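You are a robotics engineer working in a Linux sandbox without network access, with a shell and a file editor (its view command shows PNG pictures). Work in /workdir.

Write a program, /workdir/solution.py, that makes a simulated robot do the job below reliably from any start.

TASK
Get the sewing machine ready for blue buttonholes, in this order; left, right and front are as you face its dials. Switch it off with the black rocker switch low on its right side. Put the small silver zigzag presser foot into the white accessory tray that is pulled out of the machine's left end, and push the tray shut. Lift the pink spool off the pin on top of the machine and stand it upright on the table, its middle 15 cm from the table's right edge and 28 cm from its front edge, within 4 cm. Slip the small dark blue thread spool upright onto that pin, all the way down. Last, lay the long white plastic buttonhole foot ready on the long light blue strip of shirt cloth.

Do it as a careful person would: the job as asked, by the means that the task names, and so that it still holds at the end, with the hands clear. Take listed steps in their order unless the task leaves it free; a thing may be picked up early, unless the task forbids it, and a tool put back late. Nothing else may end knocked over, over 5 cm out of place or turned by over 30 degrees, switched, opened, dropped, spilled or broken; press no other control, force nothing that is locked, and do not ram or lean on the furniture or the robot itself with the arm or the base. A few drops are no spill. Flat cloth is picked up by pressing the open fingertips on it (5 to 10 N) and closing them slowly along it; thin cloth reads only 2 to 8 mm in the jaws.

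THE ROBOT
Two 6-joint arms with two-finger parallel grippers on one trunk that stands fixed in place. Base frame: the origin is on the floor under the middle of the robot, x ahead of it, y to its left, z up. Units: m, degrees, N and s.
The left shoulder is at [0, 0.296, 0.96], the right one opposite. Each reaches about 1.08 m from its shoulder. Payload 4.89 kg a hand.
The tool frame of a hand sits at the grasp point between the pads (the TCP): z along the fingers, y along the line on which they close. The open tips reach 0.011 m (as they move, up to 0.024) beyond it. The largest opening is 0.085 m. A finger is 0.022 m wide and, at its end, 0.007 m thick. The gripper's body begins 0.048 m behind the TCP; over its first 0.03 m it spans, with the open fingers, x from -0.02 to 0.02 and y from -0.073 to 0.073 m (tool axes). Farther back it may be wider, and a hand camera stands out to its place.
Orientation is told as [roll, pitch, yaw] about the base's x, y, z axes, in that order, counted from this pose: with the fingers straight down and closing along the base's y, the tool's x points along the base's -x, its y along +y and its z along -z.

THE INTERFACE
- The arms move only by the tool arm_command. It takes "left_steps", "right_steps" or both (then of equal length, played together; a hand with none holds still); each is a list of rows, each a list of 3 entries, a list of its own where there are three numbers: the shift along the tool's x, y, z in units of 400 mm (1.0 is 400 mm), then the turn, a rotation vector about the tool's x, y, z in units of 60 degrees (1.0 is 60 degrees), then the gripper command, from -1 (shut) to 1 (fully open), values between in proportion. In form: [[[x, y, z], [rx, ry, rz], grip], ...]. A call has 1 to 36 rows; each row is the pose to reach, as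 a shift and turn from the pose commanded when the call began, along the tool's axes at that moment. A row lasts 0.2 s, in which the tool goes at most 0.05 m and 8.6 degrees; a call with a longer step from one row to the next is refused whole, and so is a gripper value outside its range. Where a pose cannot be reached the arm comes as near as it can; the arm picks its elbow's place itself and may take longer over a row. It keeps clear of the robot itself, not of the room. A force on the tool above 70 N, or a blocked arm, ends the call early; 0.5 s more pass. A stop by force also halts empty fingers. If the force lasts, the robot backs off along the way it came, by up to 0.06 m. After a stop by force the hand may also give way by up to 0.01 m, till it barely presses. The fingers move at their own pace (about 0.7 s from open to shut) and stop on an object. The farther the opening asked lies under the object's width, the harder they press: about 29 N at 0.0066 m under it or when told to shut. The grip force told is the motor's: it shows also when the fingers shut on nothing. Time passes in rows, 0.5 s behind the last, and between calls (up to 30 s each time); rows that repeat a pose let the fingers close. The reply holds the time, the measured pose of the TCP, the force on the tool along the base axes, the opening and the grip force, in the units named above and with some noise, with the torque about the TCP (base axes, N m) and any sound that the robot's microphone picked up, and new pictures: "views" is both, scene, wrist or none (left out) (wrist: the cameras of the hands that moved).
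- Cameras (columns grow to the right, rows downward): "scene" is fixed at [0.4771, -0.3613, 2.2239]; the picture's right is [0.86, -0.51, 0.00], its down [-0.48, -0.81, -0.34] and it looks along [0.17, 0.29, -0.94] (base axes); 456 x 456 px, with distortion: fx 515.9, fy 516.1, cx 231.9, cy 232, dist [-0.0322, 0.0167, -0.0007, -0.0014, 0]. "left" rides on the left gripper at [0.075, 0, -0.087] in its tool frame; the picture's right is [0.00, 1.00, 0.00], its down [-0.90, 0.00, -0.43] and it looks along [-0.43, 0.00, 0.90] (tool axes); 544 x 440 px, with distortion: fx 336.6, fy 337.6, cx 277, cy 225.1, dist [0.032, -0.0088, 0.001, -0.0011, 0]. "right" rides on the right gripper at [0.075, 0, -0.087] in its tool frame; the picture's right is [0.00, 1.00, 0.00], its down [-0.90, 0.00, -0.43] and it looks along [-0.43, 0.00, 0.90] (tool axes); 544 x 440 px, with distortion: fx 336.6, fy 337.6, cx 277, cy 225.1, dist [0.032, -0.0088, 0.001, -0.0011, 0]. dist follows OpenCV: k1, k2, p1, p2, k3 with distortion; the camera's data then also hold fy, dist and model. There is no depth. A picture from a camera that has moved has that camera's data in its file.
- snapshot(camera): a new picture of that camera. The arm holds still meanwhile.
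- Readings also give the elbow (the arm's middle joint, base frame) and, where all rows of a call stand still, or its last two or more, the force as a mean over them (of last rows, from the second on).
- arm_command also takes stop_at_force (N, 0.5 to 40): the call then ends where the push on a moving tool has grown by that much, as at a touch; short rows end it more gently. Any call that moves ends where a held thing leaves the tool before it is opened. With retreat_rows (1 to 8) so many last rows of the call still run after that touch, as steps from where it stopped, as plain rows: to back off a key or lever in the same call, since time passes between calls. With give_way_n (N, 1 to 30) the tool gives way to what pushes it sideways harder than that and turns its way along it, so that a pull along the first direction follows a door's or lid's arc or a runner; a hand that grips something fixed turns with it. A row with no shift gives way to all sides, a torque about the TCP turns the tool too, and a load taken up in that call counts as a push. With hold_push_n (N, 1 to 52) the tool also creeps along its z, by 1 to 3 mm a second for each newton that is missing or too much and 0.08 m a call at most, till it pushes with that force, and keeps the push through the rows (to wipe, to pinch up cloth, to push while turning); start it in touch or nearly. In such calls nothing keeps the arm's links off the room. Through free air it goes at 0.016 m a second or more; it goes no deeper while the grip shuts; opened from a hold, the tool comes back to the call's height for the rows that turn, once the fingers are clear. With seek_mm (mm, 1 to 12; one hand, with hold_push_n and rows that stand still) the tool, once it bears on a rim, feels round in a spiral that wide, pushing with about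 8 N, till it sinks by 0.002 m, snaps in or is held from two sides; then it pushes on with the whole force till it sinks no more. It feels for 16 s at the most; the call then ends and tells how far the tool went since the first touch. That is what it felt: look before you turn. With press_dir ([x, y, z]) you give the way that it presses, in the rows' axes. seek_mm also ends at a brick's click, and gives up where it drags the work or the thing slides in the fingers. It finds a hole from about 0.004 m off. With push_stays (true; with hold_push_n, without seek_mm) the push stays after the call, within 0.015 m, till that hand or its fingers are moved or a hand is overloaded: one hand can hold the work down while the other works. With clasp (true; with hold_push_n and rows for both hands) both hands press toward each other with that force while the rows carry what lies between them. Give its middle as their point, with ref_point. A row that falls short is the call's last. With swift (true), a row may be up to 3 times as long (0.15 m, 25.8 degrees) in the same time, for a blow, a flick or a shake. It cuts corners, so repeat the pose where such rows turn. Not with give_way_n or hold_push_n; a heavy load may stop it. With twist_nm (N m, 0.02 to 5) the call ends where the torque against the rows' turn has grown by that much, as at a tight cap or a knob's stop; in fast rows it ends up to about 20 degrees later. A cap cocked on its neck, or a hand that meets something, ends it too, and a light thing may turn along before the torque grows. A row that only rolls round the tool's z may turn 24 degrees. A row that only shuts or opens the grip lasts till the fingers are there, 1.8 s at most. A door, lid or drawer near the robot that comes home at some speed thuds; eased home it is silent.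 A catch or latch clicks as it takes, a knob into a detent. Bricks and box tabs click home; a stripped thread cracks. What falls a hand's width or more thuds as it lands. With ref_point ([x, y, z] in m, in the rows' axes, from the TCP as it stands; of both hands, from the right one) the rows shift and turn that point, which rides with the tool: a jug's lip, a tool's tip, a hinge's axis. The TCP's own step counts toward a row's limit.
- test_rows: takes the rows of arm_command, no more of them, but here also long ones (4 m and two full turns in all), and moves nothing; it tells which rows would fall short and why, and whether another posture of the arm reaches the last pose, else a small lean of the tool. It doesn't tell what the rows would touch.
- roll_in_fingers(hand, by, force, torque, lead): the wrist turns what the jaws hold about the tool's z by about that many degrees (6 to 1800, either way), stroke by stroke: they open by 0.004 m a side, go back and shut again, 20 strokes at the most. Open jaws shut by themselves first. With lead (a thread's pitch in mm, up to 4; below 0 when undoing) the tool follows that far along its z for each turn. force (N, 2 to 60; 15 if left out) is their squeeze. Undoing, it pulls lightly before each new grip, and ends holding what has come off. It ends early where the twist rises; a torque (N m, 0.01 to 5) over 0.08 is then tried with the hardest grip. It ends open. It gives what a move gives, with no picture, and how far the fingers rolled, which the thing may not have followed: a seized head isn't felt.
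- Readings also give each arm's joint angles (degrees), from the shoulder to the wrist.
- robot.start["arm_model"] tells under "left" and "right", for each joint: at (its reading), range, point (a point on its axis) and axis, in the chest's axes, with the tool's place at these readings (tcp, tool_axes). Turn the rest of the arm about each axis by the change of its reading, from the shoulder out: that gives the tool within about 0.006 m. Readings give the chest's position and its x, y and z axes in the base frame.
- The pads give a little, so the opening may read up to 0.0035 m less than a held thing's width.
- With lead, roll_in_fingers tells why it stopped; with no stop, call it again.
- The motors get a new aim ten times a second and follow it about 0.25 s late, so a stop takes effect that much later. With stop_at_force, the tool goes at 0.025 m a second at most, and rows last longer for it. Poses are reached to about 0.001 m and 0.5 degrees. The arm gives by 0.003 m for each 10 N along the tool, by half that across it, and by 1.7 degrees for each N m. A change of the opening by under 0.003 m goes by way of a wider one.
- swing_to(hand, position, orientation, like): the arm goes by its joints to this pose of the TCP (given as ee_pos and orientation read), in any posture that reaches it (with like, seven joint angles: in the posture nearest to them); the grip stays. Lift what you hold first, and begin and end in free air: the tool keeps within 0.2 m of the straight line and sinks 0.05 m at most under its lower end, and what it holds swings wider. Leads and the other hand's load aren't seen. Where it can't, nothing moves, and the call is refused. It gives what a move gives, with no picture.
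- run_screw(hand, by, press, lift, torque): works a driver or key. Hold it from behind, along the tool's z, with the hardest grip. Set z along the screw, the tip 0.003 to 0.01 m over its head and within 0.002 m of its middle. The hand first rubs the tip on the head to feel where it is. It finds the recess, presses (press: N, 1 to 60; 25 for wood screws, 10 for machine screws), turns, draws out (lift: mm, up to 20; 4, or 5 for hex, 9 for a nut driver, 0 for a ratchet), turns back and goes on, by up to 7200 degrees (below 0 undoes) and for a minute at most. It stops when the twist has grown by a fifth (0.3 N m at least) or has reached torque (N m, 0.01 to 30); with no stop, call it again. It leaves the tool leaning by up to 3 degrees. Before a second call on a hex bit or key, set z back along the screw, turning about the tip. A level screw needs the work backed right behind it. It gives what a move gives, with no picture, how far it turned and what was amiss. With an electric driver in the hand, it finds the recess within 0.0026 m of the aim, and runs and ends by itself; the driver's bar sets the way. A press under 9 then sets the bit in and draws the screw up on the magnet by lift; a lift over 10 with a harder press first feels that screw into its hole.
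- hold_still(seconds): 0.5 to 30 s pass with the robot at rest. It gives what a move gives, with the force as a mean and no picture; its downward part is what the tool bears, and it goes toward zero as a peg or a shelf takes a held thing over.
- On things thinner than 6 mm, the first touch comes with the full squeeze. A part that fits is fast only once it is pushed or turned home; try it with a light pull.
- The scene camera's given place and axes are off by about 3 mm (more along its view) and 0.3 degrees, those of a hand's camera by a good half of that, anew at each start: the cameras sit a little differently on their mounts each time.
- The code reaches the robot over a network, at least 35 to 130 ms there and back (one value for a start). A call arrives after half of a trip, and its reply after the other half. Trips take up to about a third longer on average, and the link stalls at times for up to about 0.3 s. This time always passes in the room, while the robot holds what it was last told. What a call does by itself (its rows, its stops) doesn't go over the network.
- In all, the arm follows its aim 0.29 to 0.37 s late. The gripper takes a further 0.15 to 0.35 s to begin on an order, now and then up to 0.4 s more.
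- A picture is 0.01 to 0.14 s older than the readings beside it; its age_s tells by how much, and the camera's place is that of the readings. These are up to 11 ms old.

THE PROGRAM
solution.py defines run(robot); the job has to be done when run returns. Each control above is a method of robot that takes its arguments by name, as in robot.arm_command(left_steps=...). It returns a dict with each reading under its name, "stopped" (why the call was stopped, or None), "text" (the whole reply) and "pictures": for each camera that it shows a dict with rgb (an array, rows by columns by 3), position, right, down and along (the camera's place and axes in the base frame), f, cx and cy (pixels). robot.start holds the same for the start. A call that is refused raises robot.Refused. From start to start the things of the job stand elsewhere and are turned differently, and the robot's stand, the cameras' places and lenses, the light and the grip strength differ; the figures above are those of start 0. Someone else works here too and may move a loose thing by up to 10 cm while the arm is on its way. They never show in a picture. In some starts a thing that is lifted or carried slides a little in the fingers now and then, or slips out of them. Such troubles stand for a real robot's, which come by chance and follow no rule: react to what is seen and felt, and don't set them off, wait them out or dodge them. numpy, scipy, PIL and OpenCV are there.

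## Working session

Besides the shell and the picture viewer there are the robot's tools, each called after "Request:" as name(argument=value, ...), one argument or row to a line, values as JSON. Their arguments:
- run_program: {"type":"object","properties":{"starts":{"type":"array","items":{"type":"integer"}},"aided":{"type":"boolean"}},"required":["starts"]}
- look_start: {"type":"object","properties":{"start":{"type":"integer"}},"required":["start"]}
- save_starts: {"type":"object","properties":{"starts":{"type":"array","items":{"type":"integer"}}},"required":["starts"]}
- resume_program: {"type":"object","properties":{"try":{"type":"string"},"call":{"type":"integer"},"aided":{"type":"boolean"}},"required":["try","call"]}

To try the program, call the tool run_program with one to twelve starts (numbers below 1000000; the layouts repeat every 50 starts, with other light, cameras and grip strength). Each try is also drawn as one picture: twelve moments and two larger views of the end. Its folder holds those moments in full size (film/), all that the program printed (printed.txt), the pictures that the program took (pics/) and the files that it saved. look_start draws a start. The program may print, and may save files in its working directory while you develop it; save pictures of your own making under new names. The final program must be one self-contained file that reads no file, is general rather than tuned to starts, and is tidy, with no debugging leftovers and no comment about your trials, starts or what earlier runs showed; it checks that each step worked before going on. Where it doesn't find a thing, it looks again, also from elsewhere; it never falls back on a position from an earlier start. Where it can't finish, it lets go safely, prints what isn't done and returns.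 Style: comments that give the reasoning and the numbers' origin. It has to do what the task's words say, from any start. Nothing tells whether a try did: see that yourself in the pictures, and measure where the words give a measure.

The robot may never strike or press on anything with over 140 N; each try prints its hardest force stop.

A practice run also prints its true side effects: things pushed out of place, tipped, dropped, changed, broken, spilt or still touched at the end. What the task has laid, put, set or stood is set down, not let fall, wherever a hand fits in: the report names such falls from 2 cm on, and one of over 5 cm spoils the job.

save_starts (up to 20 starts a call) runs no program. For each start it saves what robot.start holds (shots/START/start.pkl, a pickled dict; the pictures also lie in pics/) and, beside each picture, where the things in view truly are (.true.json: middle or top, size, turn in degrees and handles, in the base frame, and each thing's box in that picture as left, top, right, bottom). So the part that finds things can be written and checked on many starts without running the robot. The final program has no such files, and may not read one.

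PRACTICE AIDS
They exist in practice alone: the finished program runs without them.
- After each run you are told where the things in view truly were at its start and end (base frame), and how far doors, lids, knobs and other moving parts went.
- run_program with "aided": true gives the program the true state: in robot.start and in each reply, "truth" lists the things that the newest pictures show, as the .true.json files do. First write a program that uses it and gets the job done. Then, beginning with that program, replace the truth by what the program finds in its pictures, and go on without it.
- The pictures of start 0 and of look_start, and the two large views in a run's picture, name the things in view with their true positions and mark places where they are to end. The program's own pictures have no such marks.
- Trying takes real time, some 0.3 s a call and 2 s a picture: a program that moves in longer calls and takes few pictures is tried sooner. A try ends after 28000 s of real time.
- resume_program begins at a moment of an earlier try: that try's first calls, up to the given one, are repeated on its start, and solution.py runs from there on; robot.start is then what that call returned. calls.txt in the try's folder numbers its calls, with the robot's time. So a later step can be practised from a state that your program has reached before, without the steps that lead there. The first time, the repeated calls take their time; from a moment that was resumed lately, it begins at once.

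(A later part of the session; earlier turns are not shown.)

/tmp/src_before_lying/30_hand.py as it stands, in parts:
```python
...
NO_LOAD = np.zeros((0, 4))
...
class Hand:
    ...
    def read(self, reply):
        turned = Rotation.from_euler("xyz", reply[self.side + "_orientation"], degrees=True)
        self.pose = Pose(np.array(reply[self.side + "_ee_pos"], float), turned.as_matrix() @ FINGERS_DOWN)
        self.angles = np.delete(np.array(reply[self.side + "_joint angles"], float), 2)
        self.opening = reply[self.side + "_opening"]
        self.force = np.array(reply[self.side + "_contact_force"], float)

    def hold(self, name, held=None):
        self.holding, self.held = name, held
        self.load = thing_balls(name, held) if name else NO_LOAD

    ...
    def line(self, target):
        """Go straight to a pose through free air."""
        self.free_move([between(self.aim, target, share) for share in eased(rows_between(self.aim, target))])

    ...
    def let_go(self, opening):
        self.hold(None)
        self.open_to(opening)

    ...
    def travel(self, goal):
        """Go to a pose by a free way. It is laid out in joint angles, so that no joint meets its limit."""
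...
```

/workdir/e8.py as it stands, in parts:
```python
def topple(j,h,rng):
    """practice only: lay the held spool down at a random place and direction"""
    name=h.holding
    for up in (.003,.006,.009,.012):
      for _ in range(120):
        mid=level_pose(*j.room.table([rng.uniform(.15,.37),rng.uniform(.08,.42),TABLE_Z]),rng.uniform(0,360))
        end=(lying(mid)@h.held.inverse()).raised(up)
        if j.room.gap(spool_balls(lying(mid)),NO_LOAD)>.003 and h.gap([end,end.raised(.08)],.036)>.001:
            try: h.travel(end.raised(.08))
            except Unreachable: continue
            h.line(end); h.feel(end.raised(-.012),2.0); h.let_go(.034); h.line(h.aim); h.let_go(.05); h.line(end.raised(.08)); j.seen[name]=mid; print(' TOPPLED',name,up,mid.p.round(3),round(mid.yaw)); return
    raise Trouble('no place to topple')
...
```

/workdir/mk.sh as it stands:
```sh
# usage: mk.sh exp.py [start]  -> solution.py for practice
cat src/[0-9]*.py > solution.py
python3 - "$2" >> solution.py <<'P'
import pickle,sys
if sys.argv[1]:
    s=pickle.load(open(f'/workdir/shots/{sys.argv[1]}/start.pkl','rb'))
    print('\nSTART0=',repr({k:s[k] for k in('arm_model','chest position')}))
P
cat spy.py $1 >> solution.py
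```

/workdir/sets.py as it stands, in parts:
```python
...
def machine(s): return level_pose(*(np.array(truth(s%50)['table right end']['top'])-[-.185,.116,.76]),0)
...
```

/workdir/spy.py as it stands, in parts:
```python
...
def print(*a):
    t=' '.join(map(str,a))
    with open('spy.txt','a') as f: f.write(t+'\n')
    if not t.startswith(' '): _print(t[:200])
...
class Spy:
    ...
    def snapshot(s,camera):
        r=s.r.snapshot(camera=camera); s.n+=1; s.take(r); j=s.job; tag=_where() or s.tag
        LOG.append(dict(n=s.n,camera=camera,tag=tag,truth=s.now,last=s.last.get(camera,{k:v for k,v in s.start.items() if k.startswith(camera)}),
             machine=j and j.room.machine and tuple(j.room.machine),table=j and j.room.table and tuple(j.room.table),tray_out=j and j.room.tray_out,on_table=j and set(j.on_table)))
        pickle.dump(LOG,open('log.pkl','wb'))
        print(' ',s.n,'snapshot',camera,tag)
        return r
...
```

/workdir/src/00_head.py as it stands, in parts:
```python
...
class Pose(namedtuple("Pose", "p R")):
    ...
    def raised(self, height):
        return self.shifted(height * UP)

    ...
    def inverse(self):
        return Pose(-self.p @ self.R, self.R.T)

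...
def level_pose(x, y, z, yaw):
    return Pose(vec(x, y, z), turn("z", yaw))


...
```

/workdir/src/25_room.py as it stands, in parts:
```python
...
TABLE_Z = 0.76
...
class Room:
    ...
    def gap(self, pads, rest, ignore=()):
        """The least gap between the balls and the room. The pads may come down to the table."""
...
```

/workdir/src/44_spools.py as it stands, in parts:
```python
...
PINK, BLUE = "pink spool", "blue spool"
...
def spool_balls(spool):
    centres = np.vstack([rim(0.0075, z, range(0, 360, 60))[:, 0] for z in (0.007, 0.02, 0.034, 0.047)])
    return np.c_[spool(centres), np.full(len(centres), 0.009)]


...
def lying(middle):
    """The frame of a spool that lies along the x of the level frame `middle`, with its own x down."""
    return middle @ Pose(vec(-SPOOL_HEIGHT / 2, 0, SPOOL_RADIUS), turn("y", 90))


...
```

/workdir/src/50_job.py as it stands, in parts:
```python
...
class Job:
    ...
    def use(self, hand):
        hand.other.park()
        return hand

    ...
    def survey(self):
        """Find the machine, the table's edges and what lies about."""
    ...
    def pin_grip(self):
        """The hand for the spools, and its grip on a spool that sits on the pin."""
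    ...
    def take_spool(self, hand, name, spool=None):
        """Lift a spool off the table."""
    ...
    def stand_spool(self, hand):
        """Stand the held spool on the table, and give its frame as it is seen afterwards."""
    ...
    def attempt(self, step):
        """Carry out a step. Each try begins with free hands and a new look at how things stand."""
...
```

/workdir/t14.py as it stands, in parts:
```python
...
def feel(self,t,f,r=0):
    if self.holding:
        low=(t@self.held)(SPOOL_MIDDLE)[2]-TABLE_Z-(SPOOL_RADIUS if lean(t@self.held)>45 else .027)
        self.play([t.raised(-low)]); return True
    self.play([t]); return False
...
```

```bash
cd /workdir; tail -8 runs/022_start4/spy.txt | cut -c1-220; python3 - <<'E'
import re
s=open('e8.py').read()
s=s.replace("h.line(end); h.feel(end.raised(-.012),2.0); h.let_go(.034);","h.hold(None); h.line(end); h.feel(end.raised(-.012),2.0); h.let_go(.034);")
open('e8.py','w').write(s)
E
bash mk.sh e8.py
```

```text
  26 snapshot right grip_spool
  27 49.6 r 2 [0.8147, -0.0309, 1.0967] [0.0, 52.0, -134.9] F [0.3, -0.9, 0.3] w 0.0465  grip_spool
  28 51.9 r 1 [0.8147, -0.0309, 1.0966] [0.0, 52.0, -134.9] F [-1.3, -0.2, -0.3] w 0.0279  shut_on_spool
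  29 55.5 r 14 stop=10 [0.8149, -0.0313, 1.1623] [0.0, 52.0, -134.9] F [-0.4, -0.9, -0.7] w 0.0279  
  31 64.9 r 23 [0.7067, 0.0007, 1.1373] [43.5, -35.8, -1.2] F [-0.3, -0.2, 0.1] w 0.0279  
  32 70.1 r 22 [0.6088, 0.0163, 0.8658] [-51.4, -25.8, 136.2] F [0.5, -1.0, 0.4] w 0.0229  
   ! MOVED thread spool [([0.719, 0.011, 1.133], 96), ([0.535, 0.048, 0.787], 0)] -> [0.597, 0.086, 0.777] 86
  33 71.2 r 4 [0.6078, 0.0156, 0.8533] [-51.5, -25.8, 136.2] F [-0.3, 0.1, -0.5] w 0.0001 stopped in row 3 (right hand): the held thing left the tool; the commanded pose is now the measured one 
```

Request:
run_program(
  starts=[4],
  aided=true,
)

```text
start 4: the program crashed; ended at 239 s after 120 calls; force stops 0; side effects: spool pink is still touched; spool blue was dragged, not carried; picture: runs/023_start4/film.png
truly, at the start (base frame, m): power switch middle [0.774, -0.099, 0.818], turned to 12.0 degrees (shut -12.0, open 12.0); zigzag presser foot middle [0.469, 0.261, 0.763], turned 127.0 degrees; accessory tray top [0.779, 0.262, 0.782], turned -90.0 degrees; accessory tray middle [0.771, 0.304, 0.812], slid to 0.1 (shut 0.0, open 0.1); thread spool middle [0.82, -0.026, 1.081], turned -59.0 degrees; table right end top [0.635, 0.09, 0.76], turned -90.0 degrees; thread spool middle [0.535, 0.048, 0.787], turned -60.0 degrees; spool pin top [0.82, -0.026, 1.054], turned -90.0 degrees; white buttonhole foot middle [0.61, 0.138, 0.764], turned 129.0 degrees; shirt placket strip middle [0.382, 0.115, 0.761]; stitch dial middle [0.731, -0.046, 1.0], turned to -60.0 degrees (shut -100.0, open 100.0); winder spindle middle [0.776, -0.056, 1.06], turned to -0.0 degrees (shut 0.0, open 360.0); bobbin winder middle [0.776, -0.049, 1.056], slid to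 0.0 (shut 0.0, open 0.01)
truly, at the end (base frame, m): power switch middle [0.774, -0.099, 0.818], turned to 12.0 degrees (shut -12.0, open 12.0); zigzag presser foot middle [0.469, 0.261, 0.763], turned 127.0 degrees; accessory tray top [0.779, 0.262, 0.782], turned -90.0 degrees; accessory tray middle [0.771, 0.304, 0.812], slid to 0.1 (shut 0.0, open 0.1); thread spool middle [0.602, 0.054, 0.856], turned -94.0 degrees; table right end top [0.635, 0.09, 0.76], turned -90.0 degrees; thread spool middle [0.515, -0.046, 0.787], turned -58.0 degrees; spool pin top [0.82, -0.026, 1.054], turned -90.0 degrees; white buttonhole foot middle [0.61, 0.138, 0.764], turned 129.0 degrees; shirt placket strip middle [0.382, 0.115, 0.761]; button guide plate middle [0.566, 0.104, 0.763], slid to 0.012 (shut 0.012, open 0.028); buttonhole foot carriage middle [0.628, 0.155, 0.762], slid to -0.0 (shut 0.0, open 0.034); stitch length dial middle [0.731, -0.046, 0.928], turned to 45.0 degrees (shut -90.0, open 90.0); sewing machine middle [0.792, 0.08, 0.937], turned -90.0 degrees; bobbin cover middle [0.773, 0.149, 0.847], turned -90.0 degrees; thread tension dial middle [0.734, 0.113, 1.008], turned to -0.0 degrees (shut -50.0, open 50.0)
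truly, parts that move: power switch turns from -12 (shut) to 12 (open) degrees: 12 at the start, 12 to 12 on the way, 12 at the end; accessory tray slides from 0 (shut) to 100 (open) mm: 100 at the start, 100 to 100 on the way, 100 at the end; stitch dial turns from -100 (shut) to 100 (open) degrees: -60 at the start, -60 to -60 on the way, -60 at the end; winder spindle turns from 0 (shut) to 360 (open) degrees: -0 at the start, -0 to -0 on the way, -0 at the end; bobbin winder slides from 0 (shut) to 10 (open) mm: 0 at the start, 0 to 0 on the way, 0 at the end; thread tension dial turns from -50 (shut) to 50 (open) degrees: -0 at the start, -0 to -0 on the way, -0 at the end; reverse key slides from 0 (shut) to 3 (open) mm: -0 at the start, -0 to -0 on the way, -0 at the end; hand wheel turns from 0 (shut) to 360 (open) degrees: 0 at the start, 0 to 0 on the way, -0 at the end
tilts [0, 0]
Traceback (most recent call last):
  File "solution.py", line 2128, in run
    topple(j,h,rng); j.attempt(j.correct_pink_spool); tilts()
    ~~~~~~^^^^^^^^^
  File "solution.py", line 2119, in topple
    raise Trouble('no place to topple')
<run_path>.Trouble: no place to topple
```

```bash
cd /workdir; sed 's/  */ /g' runs/023_start4/spy.txt | sed -n '28,200p' | cut -c1-200
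```

```text
 28 53.0 r 1 [0.8147, -0.0311, 1.0959] [-0.2, 51.8, -135.3] F [-0.2, -0.6, -0.1] w 0.0281 shut_on_spool
 29 56.6 r 14 stop=10 [0.8146, -0.0314, 1.1626] [-0.2, 51.8, -135.3] F [-0.3, 0.4, -0.4] w 0.0281 
 31 65.0 r 25 [0.6267, 0.0427, 1.0385] [45.1, -26.2, 9.0] F [0.3, 0.2, -1.2] w 0.0281 
 32 70.0 r 21 [0.4885, 0.1118, 0.8653] [-51.7, -26.0, 170.2] F [0.8, -0.1, 0.2] w 0.0285 
 33 71.5 r 4 [0.4879, 0.1109, 0.7915] [-52.2, -25.9, 170.5] F [1.1, 0.8, 13.0] w 0.0285 
 34 72.5 r 9 stop=2.0 [0.4879, 0.1108, 0.7917] [-52.4, -25.8, 170.6] F [-0.3, -0.5, 1.6] w 0.0285 TOUCH 
 35 74.1 r 1 [0.4879, 0.1098, 0.7918] [-51.7, -25.7, 170.2] F [-0.4, 0.8, 1.2] w 0.0339 
 ! MOVED thread spool [([0.485, 0.123, 0.784], 89), ([0.535, 0.048, 0.787], 0)] -> [0.595, 0.253, 0.775] 90
 36 75.0 r 1 [0.4879, 0.1097, 0.7918] [-51.7, -25.7, 170.2] F [0.3, 0.2, 2.1] w 0.0339 
 ! MOVED thread spool [([0.595, 0.253, 0.775], 90), ([0.535, 0.048, 0.787], 0)] -> [0.673, 0.346, 0.775] 90
 37 76.4 r 1 [0.4877, 0.11, 0.7923] [-51.7, -25.8, 170.3] F [-1.0, 0.2, 3.0] w 0.0511 
 ! MOVED thread spool [([0.673, 0.346, 0.775], 90), ([0.535, 0.048, 0.787], 0)] -> [0.683, 0.359, 0.775] 90
 38 78.0 r 4 [0.4869, 0.1111, 0.8659] [-51.2, -26.0, 169.9] F [-0.3, -0.8, 0.0] w 0.0498 
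 TOPPLED pink spool 0.006 [0.478 0.124 0.76 ] -39
 39 80.3 r 1 [0.4868, 0.1109, 0.8657] [-51.2, -26.0, 169.6] F [0.3, 0.5, 0.4] w 0.0851 find
 41 86.0 r 16 [0.3496, 0.0916, 0.9148] [0.1, 39.9, -165.1] F [0.2, -0.3, -0.4] w 0.0851 find
 42 snapshot right correct_pink_spool/find
 = note blue [0.537 0.047] err [ 1.6 -0.6] | butt -? | clot -? | pink -? | zigz [0.471 0.261] err [1.7 0.3] 2 2.2s
 44 91.4 r 6 [0.4484, 0.1167, 0.9518] [0.0, 19.9, -164.9] F [-0.2, -0.6, 0.9] w 0.0851 find
 45 snapshot right correct_pink_spool/find
 = note blue [0.536 0.047] err [ 1. -0.5] | butt [0.609 0.139] err [-1.1 0.8] 1 | clot -? | pink -? | zigz [0.471 0.261] err [1.7 0.3] 2 2.0s
 47 96.6 r 6 [0.4453, 0.1694, 0.9154] [0.3, 40.1, -164.7] F [0.1, 0.9, -0.1] w 0.0851 find
 48 snapshot right correct_pink_spool/find
 = note blue [0.536 0.047] err [ 0.7 -0.9] | butt [0.609 0.139] err [-1.1 0.8] -0 | clot -? | pink -? | zigz [0.471 0.261] err [1.7 0.3] 1 1.9s
 50 101.5 r 6 [0.4437, 0.0239, 0.9146] [0.0, 39.8, 179.9] F [-0.3, 0.3, 0.5] w 0.0851 find
 51 snapshot right correct_pink_spool/find
 = note blue [0.536 0.048] err [ 1.1 -0.2] | butt [0.61 0.139] err [-0.1 0.8] -0 | clot -? | pink -? | zigz -? 1.8s
 53 106.2 r 6 [0.3149, 0.0756, 0.9293] [0.1, 40.0, -165.2] F [-0.4, -0.1, 0.2] w 0.0851 find
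 54 snapshot right correct_pink_spool/find
 = note blue [0.537 0.048] err [ 1.6 -0.5] | butt -? | clot [0.384 0.115] err [ 2.4 -0.2] | pink -? | zigz [0.471 0.261] err [1.7 0.3] 1 3.0s
 56 112.5 r 8 [0.3371, 0.2856, 0.9154] [0.4, 39.9, -150.0] F [0.1, 0.6, -0.1] w 0.0851 find
 57 snapshot right correct_pink_spool/find
 = note blue -? | butt -? | clot -? | pink -? | zigz [0.471 0.261] err [1.6 0.4] -1 2.2s
 59 118.3 r 8 [0.5648, 0.3528, 0.91] [0.0, 49.7, -164.8] F [0.7, 0.2, -0.1] w 0.0851 find
 60 snapshot right correct_pink_spool/find
 = note blue -? | butt -? | clot -? | pink [0.705 0.341] err [ 1.2 -0.6] LYING 140 (tilt 90) | zigz -? 2.6s
 62 127.5 r 24 [0.5963, -0.3191, 1.2378] [-13.4, -0.4, 52.8] F [-0.4, -0.5, -0.2] w 0.0851 label_up
 63 130.3 r 10 [0.4186, -0.4071, 1.2178] [-0.1, 0.1, -0.1] F [-0.6, 0.1, 0.1] w 0.0851 label_up
 65 135.3 l 14 [0.6451, 0.3954, 0.8602] [0.1, -19.9, -45.4] F [-0.4, 0.0, 1.0] w 0.0851 label_up
 66 snapshot left correct_pink_spool/stand_up/label_up
 = label_contrast 0.06107589 0.1s
 68 138.9 l 5 [0.6831, 0.358, 0.8688] [-0.1, -0.1, -40.6] F [-0.4, -0.4, 0.1] w 0.0851 grip_from_above
 69 snapshot left correct_pink_spool/stand_up/shift_spool/grip_from_above
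 70 140.6 l 1 [0.6831, 0.3582, 0.8688] [0.0, -0.1, -40.6] F [-0.3, -0.4, -0.2] w 0.0463 grip_from_above
 71 141.8 l 2 [0.6837, 0.3594, 0.8336] [0.0, -0.1, -40.1] F [0.9, 0.5, 0.3] w 0.0463 grip_from_above
 72 144.9 l 12 stop=2.5 [0.6835, 0.3597, 0.7869] [0.0, -0.1, -40.1] F [-0.3, 0.2, -0.1] w 0.0463 grip_from_above
 73 147.0 l 1 [0.6835, 0.3597, 0.7868] [0.0, -0.1, -40.1] F [0.1, -0.2, 0.0] w 0.0283 shut_on_spool
 74 148.1 l 2 [0.6842, 0.359, 0.8047] [0.0, -0.1, -40.1] F [0.5, -0.8, -0.1] w 0.0283 shift_spool
 75 151.1 l 9 [0.6482, 0.3522, 0.8044] [0.1, -0.1, -87.4] F [0.1, -0.7, 0.2] w 0.028 lay_aside
 76 153.6 l 9 [0.6126, 0.344, 0.8046] [-0.1, 0.1, -135.1] F [-0.7, 0.1, -0.2] w 0.028 lay_aside
 77 157.2 l 20 stop=2.5 [0.612, 0.3439, 0.7859] [-0.1, 0.1, -135.1] F [-0.1, -0.4, 0.4] w 0.028 TOUCH lay_aside
 78 158.5 l 1 [0.612, 0.3439, 0.786] [-0.1, 0.1, -135.1] F [0.0, 0.2, 0.5] w 0.0459 lay_aside
 79 160.1 l 4 [0.6119, 0.3439, 0.8656] [-0.1, 0.1, -135.1] F [0.6, -0.1, -0.3] w 0.0459 lay_aside
 80 161.6 l 1 [0.6119, 0.3438, 0.8657] [-0.1, 0.1, -135.1] F [0.5, 0.2, 0.2] w 0.0848 find
 82 168.3 l 22 [0.5984, 0.3633, 0.9756] [0.1, -9.8, 0.0] F [-0.2, -0.1, -0.3] w 0.0848 find
 83 snapshot left correct_pink_spool/stand_up/shift_spool/find
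 = note blue -? | butt -? | clot -? | pink [0.592 0.325] err [-0. 0.1] LYING 45 (tilt 90) | zigz -? 2.6s
 85 174.6 l 10 [0.4189, 0.4102, 1.2192] [-0.1, -0.2, -0.2] F [-0.8, 0.3, -1.0] w 0.0848 label_up
 87 181.7 r 27 [0.5764, 0.31, 0.8721] [0.1, -29.8, 44.8] F [0.4, -0.2, -0.2] w 0.0851 label_up
 88 snapshot right correct_pink_spool/stand_up/label_up
 = label_contrast 0.21966116 0.0s
 90 184.4 r 2 [0.571, 0.3044, 0.8551] [-0.2, -31.8, 44.5] F [-0.2, 0.6, -0.1] w 0.0851 grip_from_above
 91 snapshot right correct_pink_spool/stand_up/grip_from_above
 92 185.9 r 1 [0.5709, 0.3046, 0.855] [-0.3, -31.8, 44.5] F [0.1, 0.1, -0.7] w 0.0459 grip_from_above
 93 187.1 r 2 [0.5838, 0.3168, 0.8257] [-0.3, -31.8, 44.5] F [0.0, 0.1, 0.5] w 0.0459 grip_from_above
 94 190.2 r 12 stop=2.5 [0.6004, 0.3326, 0.7877] [0.4, -32.1, 44.2] F [0.1, 0.5, 0.4] w 0.0459 grip_from_above
 95 191.8 r 1 [0.6004, 0.3325, 0.7875] [0.4, -32.1, 44.2] F [-0.3, -0.1, 0.1] w 0.0281 shut_on_spool
 96 193.3 r 4 [0.6002, 0.3327, 0.8561] [0.4, -32.1, 44.2] F [-0.7, -0.4, -0.4] w 0.0281 stand_up
 98 201.1 r 22 [0.6034, 0.0444, 0.9178] [-0.1, 58.1, -80.0] F [0.9, -0.3, -0.3] w 0.0283 stand_spool
 99 202.2 r 2 [0.6021, 0.0445, 0.8711] [0.0, 58.1, -79.9] F [-0.3, 0.3, -0.8] w 0.0283 stand_spool
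 100 snapshot right correct_pink_spool/stand_up/stand_spool/measure_held
 = fit_held_spool P[0.6001, 0.0605, 0.8296] yaw 100.1 lean [-0.4, -1.6] 0.4s
 101 204.1 r 3 [0.606, 0.0386, 0.8138] [-0.9, 56.8, -80.6] F [0.4, -0.2, -0.6] w 0.0283 stand_spool
 102 207.0 r 19 stop=2.5 [0.6055, 0.0391, 0.8017] [-0.8, 56.8, -80.5] F [1.1, -0.5, -0.5] w 0.0283 TOUCH stand_spool
 103 208.5 r 1 [0.6055, 0.0391, 0.8018] [-1.5, 56.5, -81.1] F [0.1, -0.7, 0.6] w 0.046 stand_spool
 104 210.3 r 5 [0.6091, 0.0144, 0.8784] [-1.5, 56.5, -81.1] F [-0.3, 0.1, -0.5] w 0.046 stand_spool
 105 212.0 r 1 [0.6092, 0.0144, 0.8785] [-1.5, 56.5, -81.1] F [0.4, 1.1, 0.5] w 0.0853 stand_spool
 106 snapshot right correct_pink_spool/stand_up/stand_spool
 = note blue [0.535 0.048] err [0.1 0.3] | butt [0.609 0.14 ] err [-1.2 1.8] -0 | clot -? | pink [0.603 0.053] err [0.7 0.4] | zigz [0.471 0.262] err [1.5 0.6] 1 1.8s
 107 snapshot scene 
tilts [0, 0]
 109 219.8 r 17 [0.5692, 0.0526, 0.9602] [0.0, -10.0, 0.1] F [-0.6, 0.3, -0.1] w 0.0853 find
 ! MOVED thread spool [([0.602, 0.053, 0.787], 0), ([0.535, 0.048, 0.787], 0)] -> [0.515, -0.046, 0.787] 0
 110 snapshot right take_spool/find
 = note blue [ 0.515 -0.046] err [0.4 0.1] | butt [0.608 0.139] err [-1.7 0.8] -0 | clot -? | pink [0.603 0.053] err [ 0.7 -0.1] | zigz -? 1.6s
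 112 226.2 r 15 [0.6137, 0.0231, 0.8803] [0.2, 52.1, -69.8] F [0.3, 0.6, 0.1] w 0.0853 take_spool
 113 snapshot right take_spool
 = note blue -? | butt [0.609 0.141] err [-1.2 2.8] -0 | clot -? | pink [0.602 0.054] err [0.3 0.7] | zigz [0.47 0.262] err [0.9 1.2] 2 2.0s
 114 229.8 r 1 [0.6137, 0.0231, 0.8804] [0.2, 52.1, -69.8] F [-0.3, -1.2, -0.9] w 0.0461 grip_spool
 115 231.1 r 3 [0.6041, 0.0468, 0.8477] [0.2, 52.1, -69.8] F [-0.1, 0.0, 0.5] w 0.0461 grip_spool
 116 234.1 r 10 stop=2.5 [0.6057, 0.0457, 0.8018] [-0.4, 51.9, -70.2] F [0.4, -0.2, -0.7] w 0.0461 grip_spool
 117 snapshot right take_spool/grip_spool
 118 235.4 r 2 [0.6058, 0.0457, 0.802] [-0.4, 51.9, -70.3] F [-0.9, -0.1, 0.2] w 0.0461 grip_spool
 119 237.7 r 1 [0.6058, 0.0457, 0.8021] [-0.4, 51.9, -70.2] F [-1.1, 0.0, 0.2] w 0.0286 shut_on_spool
 120 239.2 r 4 [0.6043, 0.0468, 0.8715] [-0.2, 51.8, -70.2] F [-0.1, 0.4, -0.3] w 0.0286 take_spool
```

```bash
cd /workdir; cat > e8.py <<'E'
def topple(j,h,rng):
    """practice only: lay the held spool down at a random place and direction"""
    name=h.holding
    for up in (.009,.012,.016,.022):
      for _ in range(150):
        mid=level_pose(*j.room.table([rng.uniform(.15,.37),rng.uniform(.08,.42),TABLE_Z]),rng.uniform(0,360))
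        end=(lying(mid)@h.held.inverse()).raised(up)
        if j.room.gap(spool_balls(lying(mid)),NO_LOAD)>.003 and h.gap([end,end.raised(.08)],.036)>.001:
            held=h.held
            try: h.travel(end.raised(.08))
            except Unreachable: continue
            except Slipped: j.seen[name]=mid; return
            h.hold(None); h.line(end); h.let_go(.05); h.line(end.raised(.08)); j.seen[name]=mid; print(' TOPPLED',name,up,mid.p.round(3),round(mid.yaw)); return
    print('no place to topple'); j.stand_spool(h)
def run(robot):
    r=Spy(robot); j=Job(r); j.survey(); rng=np.random.default_rng(int(j.room.machine.p[0]*1e5))
    def tilts(): r.snapshot(camera='scene'); print('tilts',[t['tilt'] for t in r.now if t['name']=='thread spool'])
    j.attempt(j.shut_tray)
    j.attempt(j.stand_pink_spool)
    h,g=j.pin_grip()
    for k in range(3):
        j.attempt(lambda:j.take_spool(j.use(h),BLUE)); tilts(); topple(j,h,rng)
    j.attempt(j.mount_blue_spool); tilts()
    j.attempt(j.correct_pink_spool)
E
bash mk.sh e8.py
```

```text
(no output)
```

Request:
run_program(
  starts=[7],
  aided=true,
)

```text
start 7: the program ran to its end; ended at 339 s after 178 calls; force stops 0; side effects: none; picture: runs/024_start7/film.png
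truly, at the start (base frame, m): power switch middle [0.824, -0.099, 0.818], turned to 12.0 degrees (shut -12.0, open 12.0); zigzag presser foot middle [0.656, 0.227, 0.763], turned 4.0 degrees; accessory tray top [0.829, 0.262, 0.782], turned -90.0 degrees; accessory tray middle [0.821, 0.304, 0.812], slid to 0.1 (shut 0.0, open 0.1); thread spool middle [0.87, -0.026, 1.081], turned -59.0 degrees; table right end top [0.685, 0.09, 0.76], turned -90.0 degrees; thread spool middle [0.663, -0.01, 0.787], turned -163.0 degrees; white buttonhole foot middle [0.634, 0.146, 0.764], turned -139.0 degrees; shirt placket strip middle [0.432, 0.115, 0.761]
truly, at the end (base frame, m): zigzag presser foot middle [0.659, 0.226, 0.763], turned 4.0 degrees; accessory tray middle [0.821, 0.204, 0.812], slid to 0.0 (shut 0.0, open 0.1); thread spool middle [0.61, 0.053, 0.787], turned -55.0 degrees; table right end top [0.685, 0.09, 0.76], turned -90.0 degrees; thread spool middle [0.869, -0.026, 1.081], turned 43.0 degrees; white buttonhole foot middle [0.634, 0.146, 0.764], turned -139.0 degrees; shirt placket strip middle [0.432, 0.115, 0.761]; thread tension dial middle [0.784, 0.113, 1.008], turned to -0.0 degrees (shut -50.0, open 50.0); button guide plate middle [0.669, 0.103, 0.763], slid to 0.012 (shut 0.012, open 0.028); stitch length dial middle [0.781, -0.046, 0.928], turned to 45.0 degrees (shut -90.0, open 90.0); buttonhole foot carriage middle [0.616, 0.164, 0.762], slid to -0.0 (shut 0.0, open 0.034); stitch dial middle [0.781, -0.046, 1.0], turned to -60.0 degrees (shut -100.0, open 100.0); speed slider middle [0.783, -0.046, 0.867], slid to -0.0 (shut -0.015, open 0.015); sewing machine middle [0.842, 0.08, 0.937], turned -90.0 degrees; bobbin winder middle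 [0.826, -0.049, 1.056], slid to 0.0 (shut 0.0, open 0.01); bobbin cover middle [0.823, 0.149, 0.847], turned -90.0 degrees
truly, parts that move: power switch turns from -12 (shut) to 12 (open) degrees: 12 at the start, 12 to 12 on the way, 12 at the end; accessory tray slides from 0 (shut) to 100 (open) mm: 100 at the start, -0 to 100 on the way, 0 at the end; winder spindle turns from 0 (shut) to 360 (open) degrees: -0 at the start, -0 to -0 on the way, -0 at the end; bobbin winder slides from 0 (shut) to 10 (open) mm: 0 at the start, 0 to 0 on the way, 0 at the end; stitch dial turns from -100 (shut) to 100 (open) degrees: -60 at the start, -60 to -60 on the way, -60 at the end; thread tension dial turns from -50 (shut) to 50 (open) degrees: -0 at the start, -0 to -0 on the way, -0 at the end; hand wheel turns from 0 (shut) to 360 (open) degrees: 0 at the start, 0 to 0 on the way, 0 at the end; stitch length dial turns from -90 (shut) to 90 (open) degrees: 45 at the start, 45 to 45 on the way, 45 at the end
tilts [0, 0]
tilts [0, 0]
no place to topple
tilts [0, 0]
no place to topple
tilts [0, 0]
```

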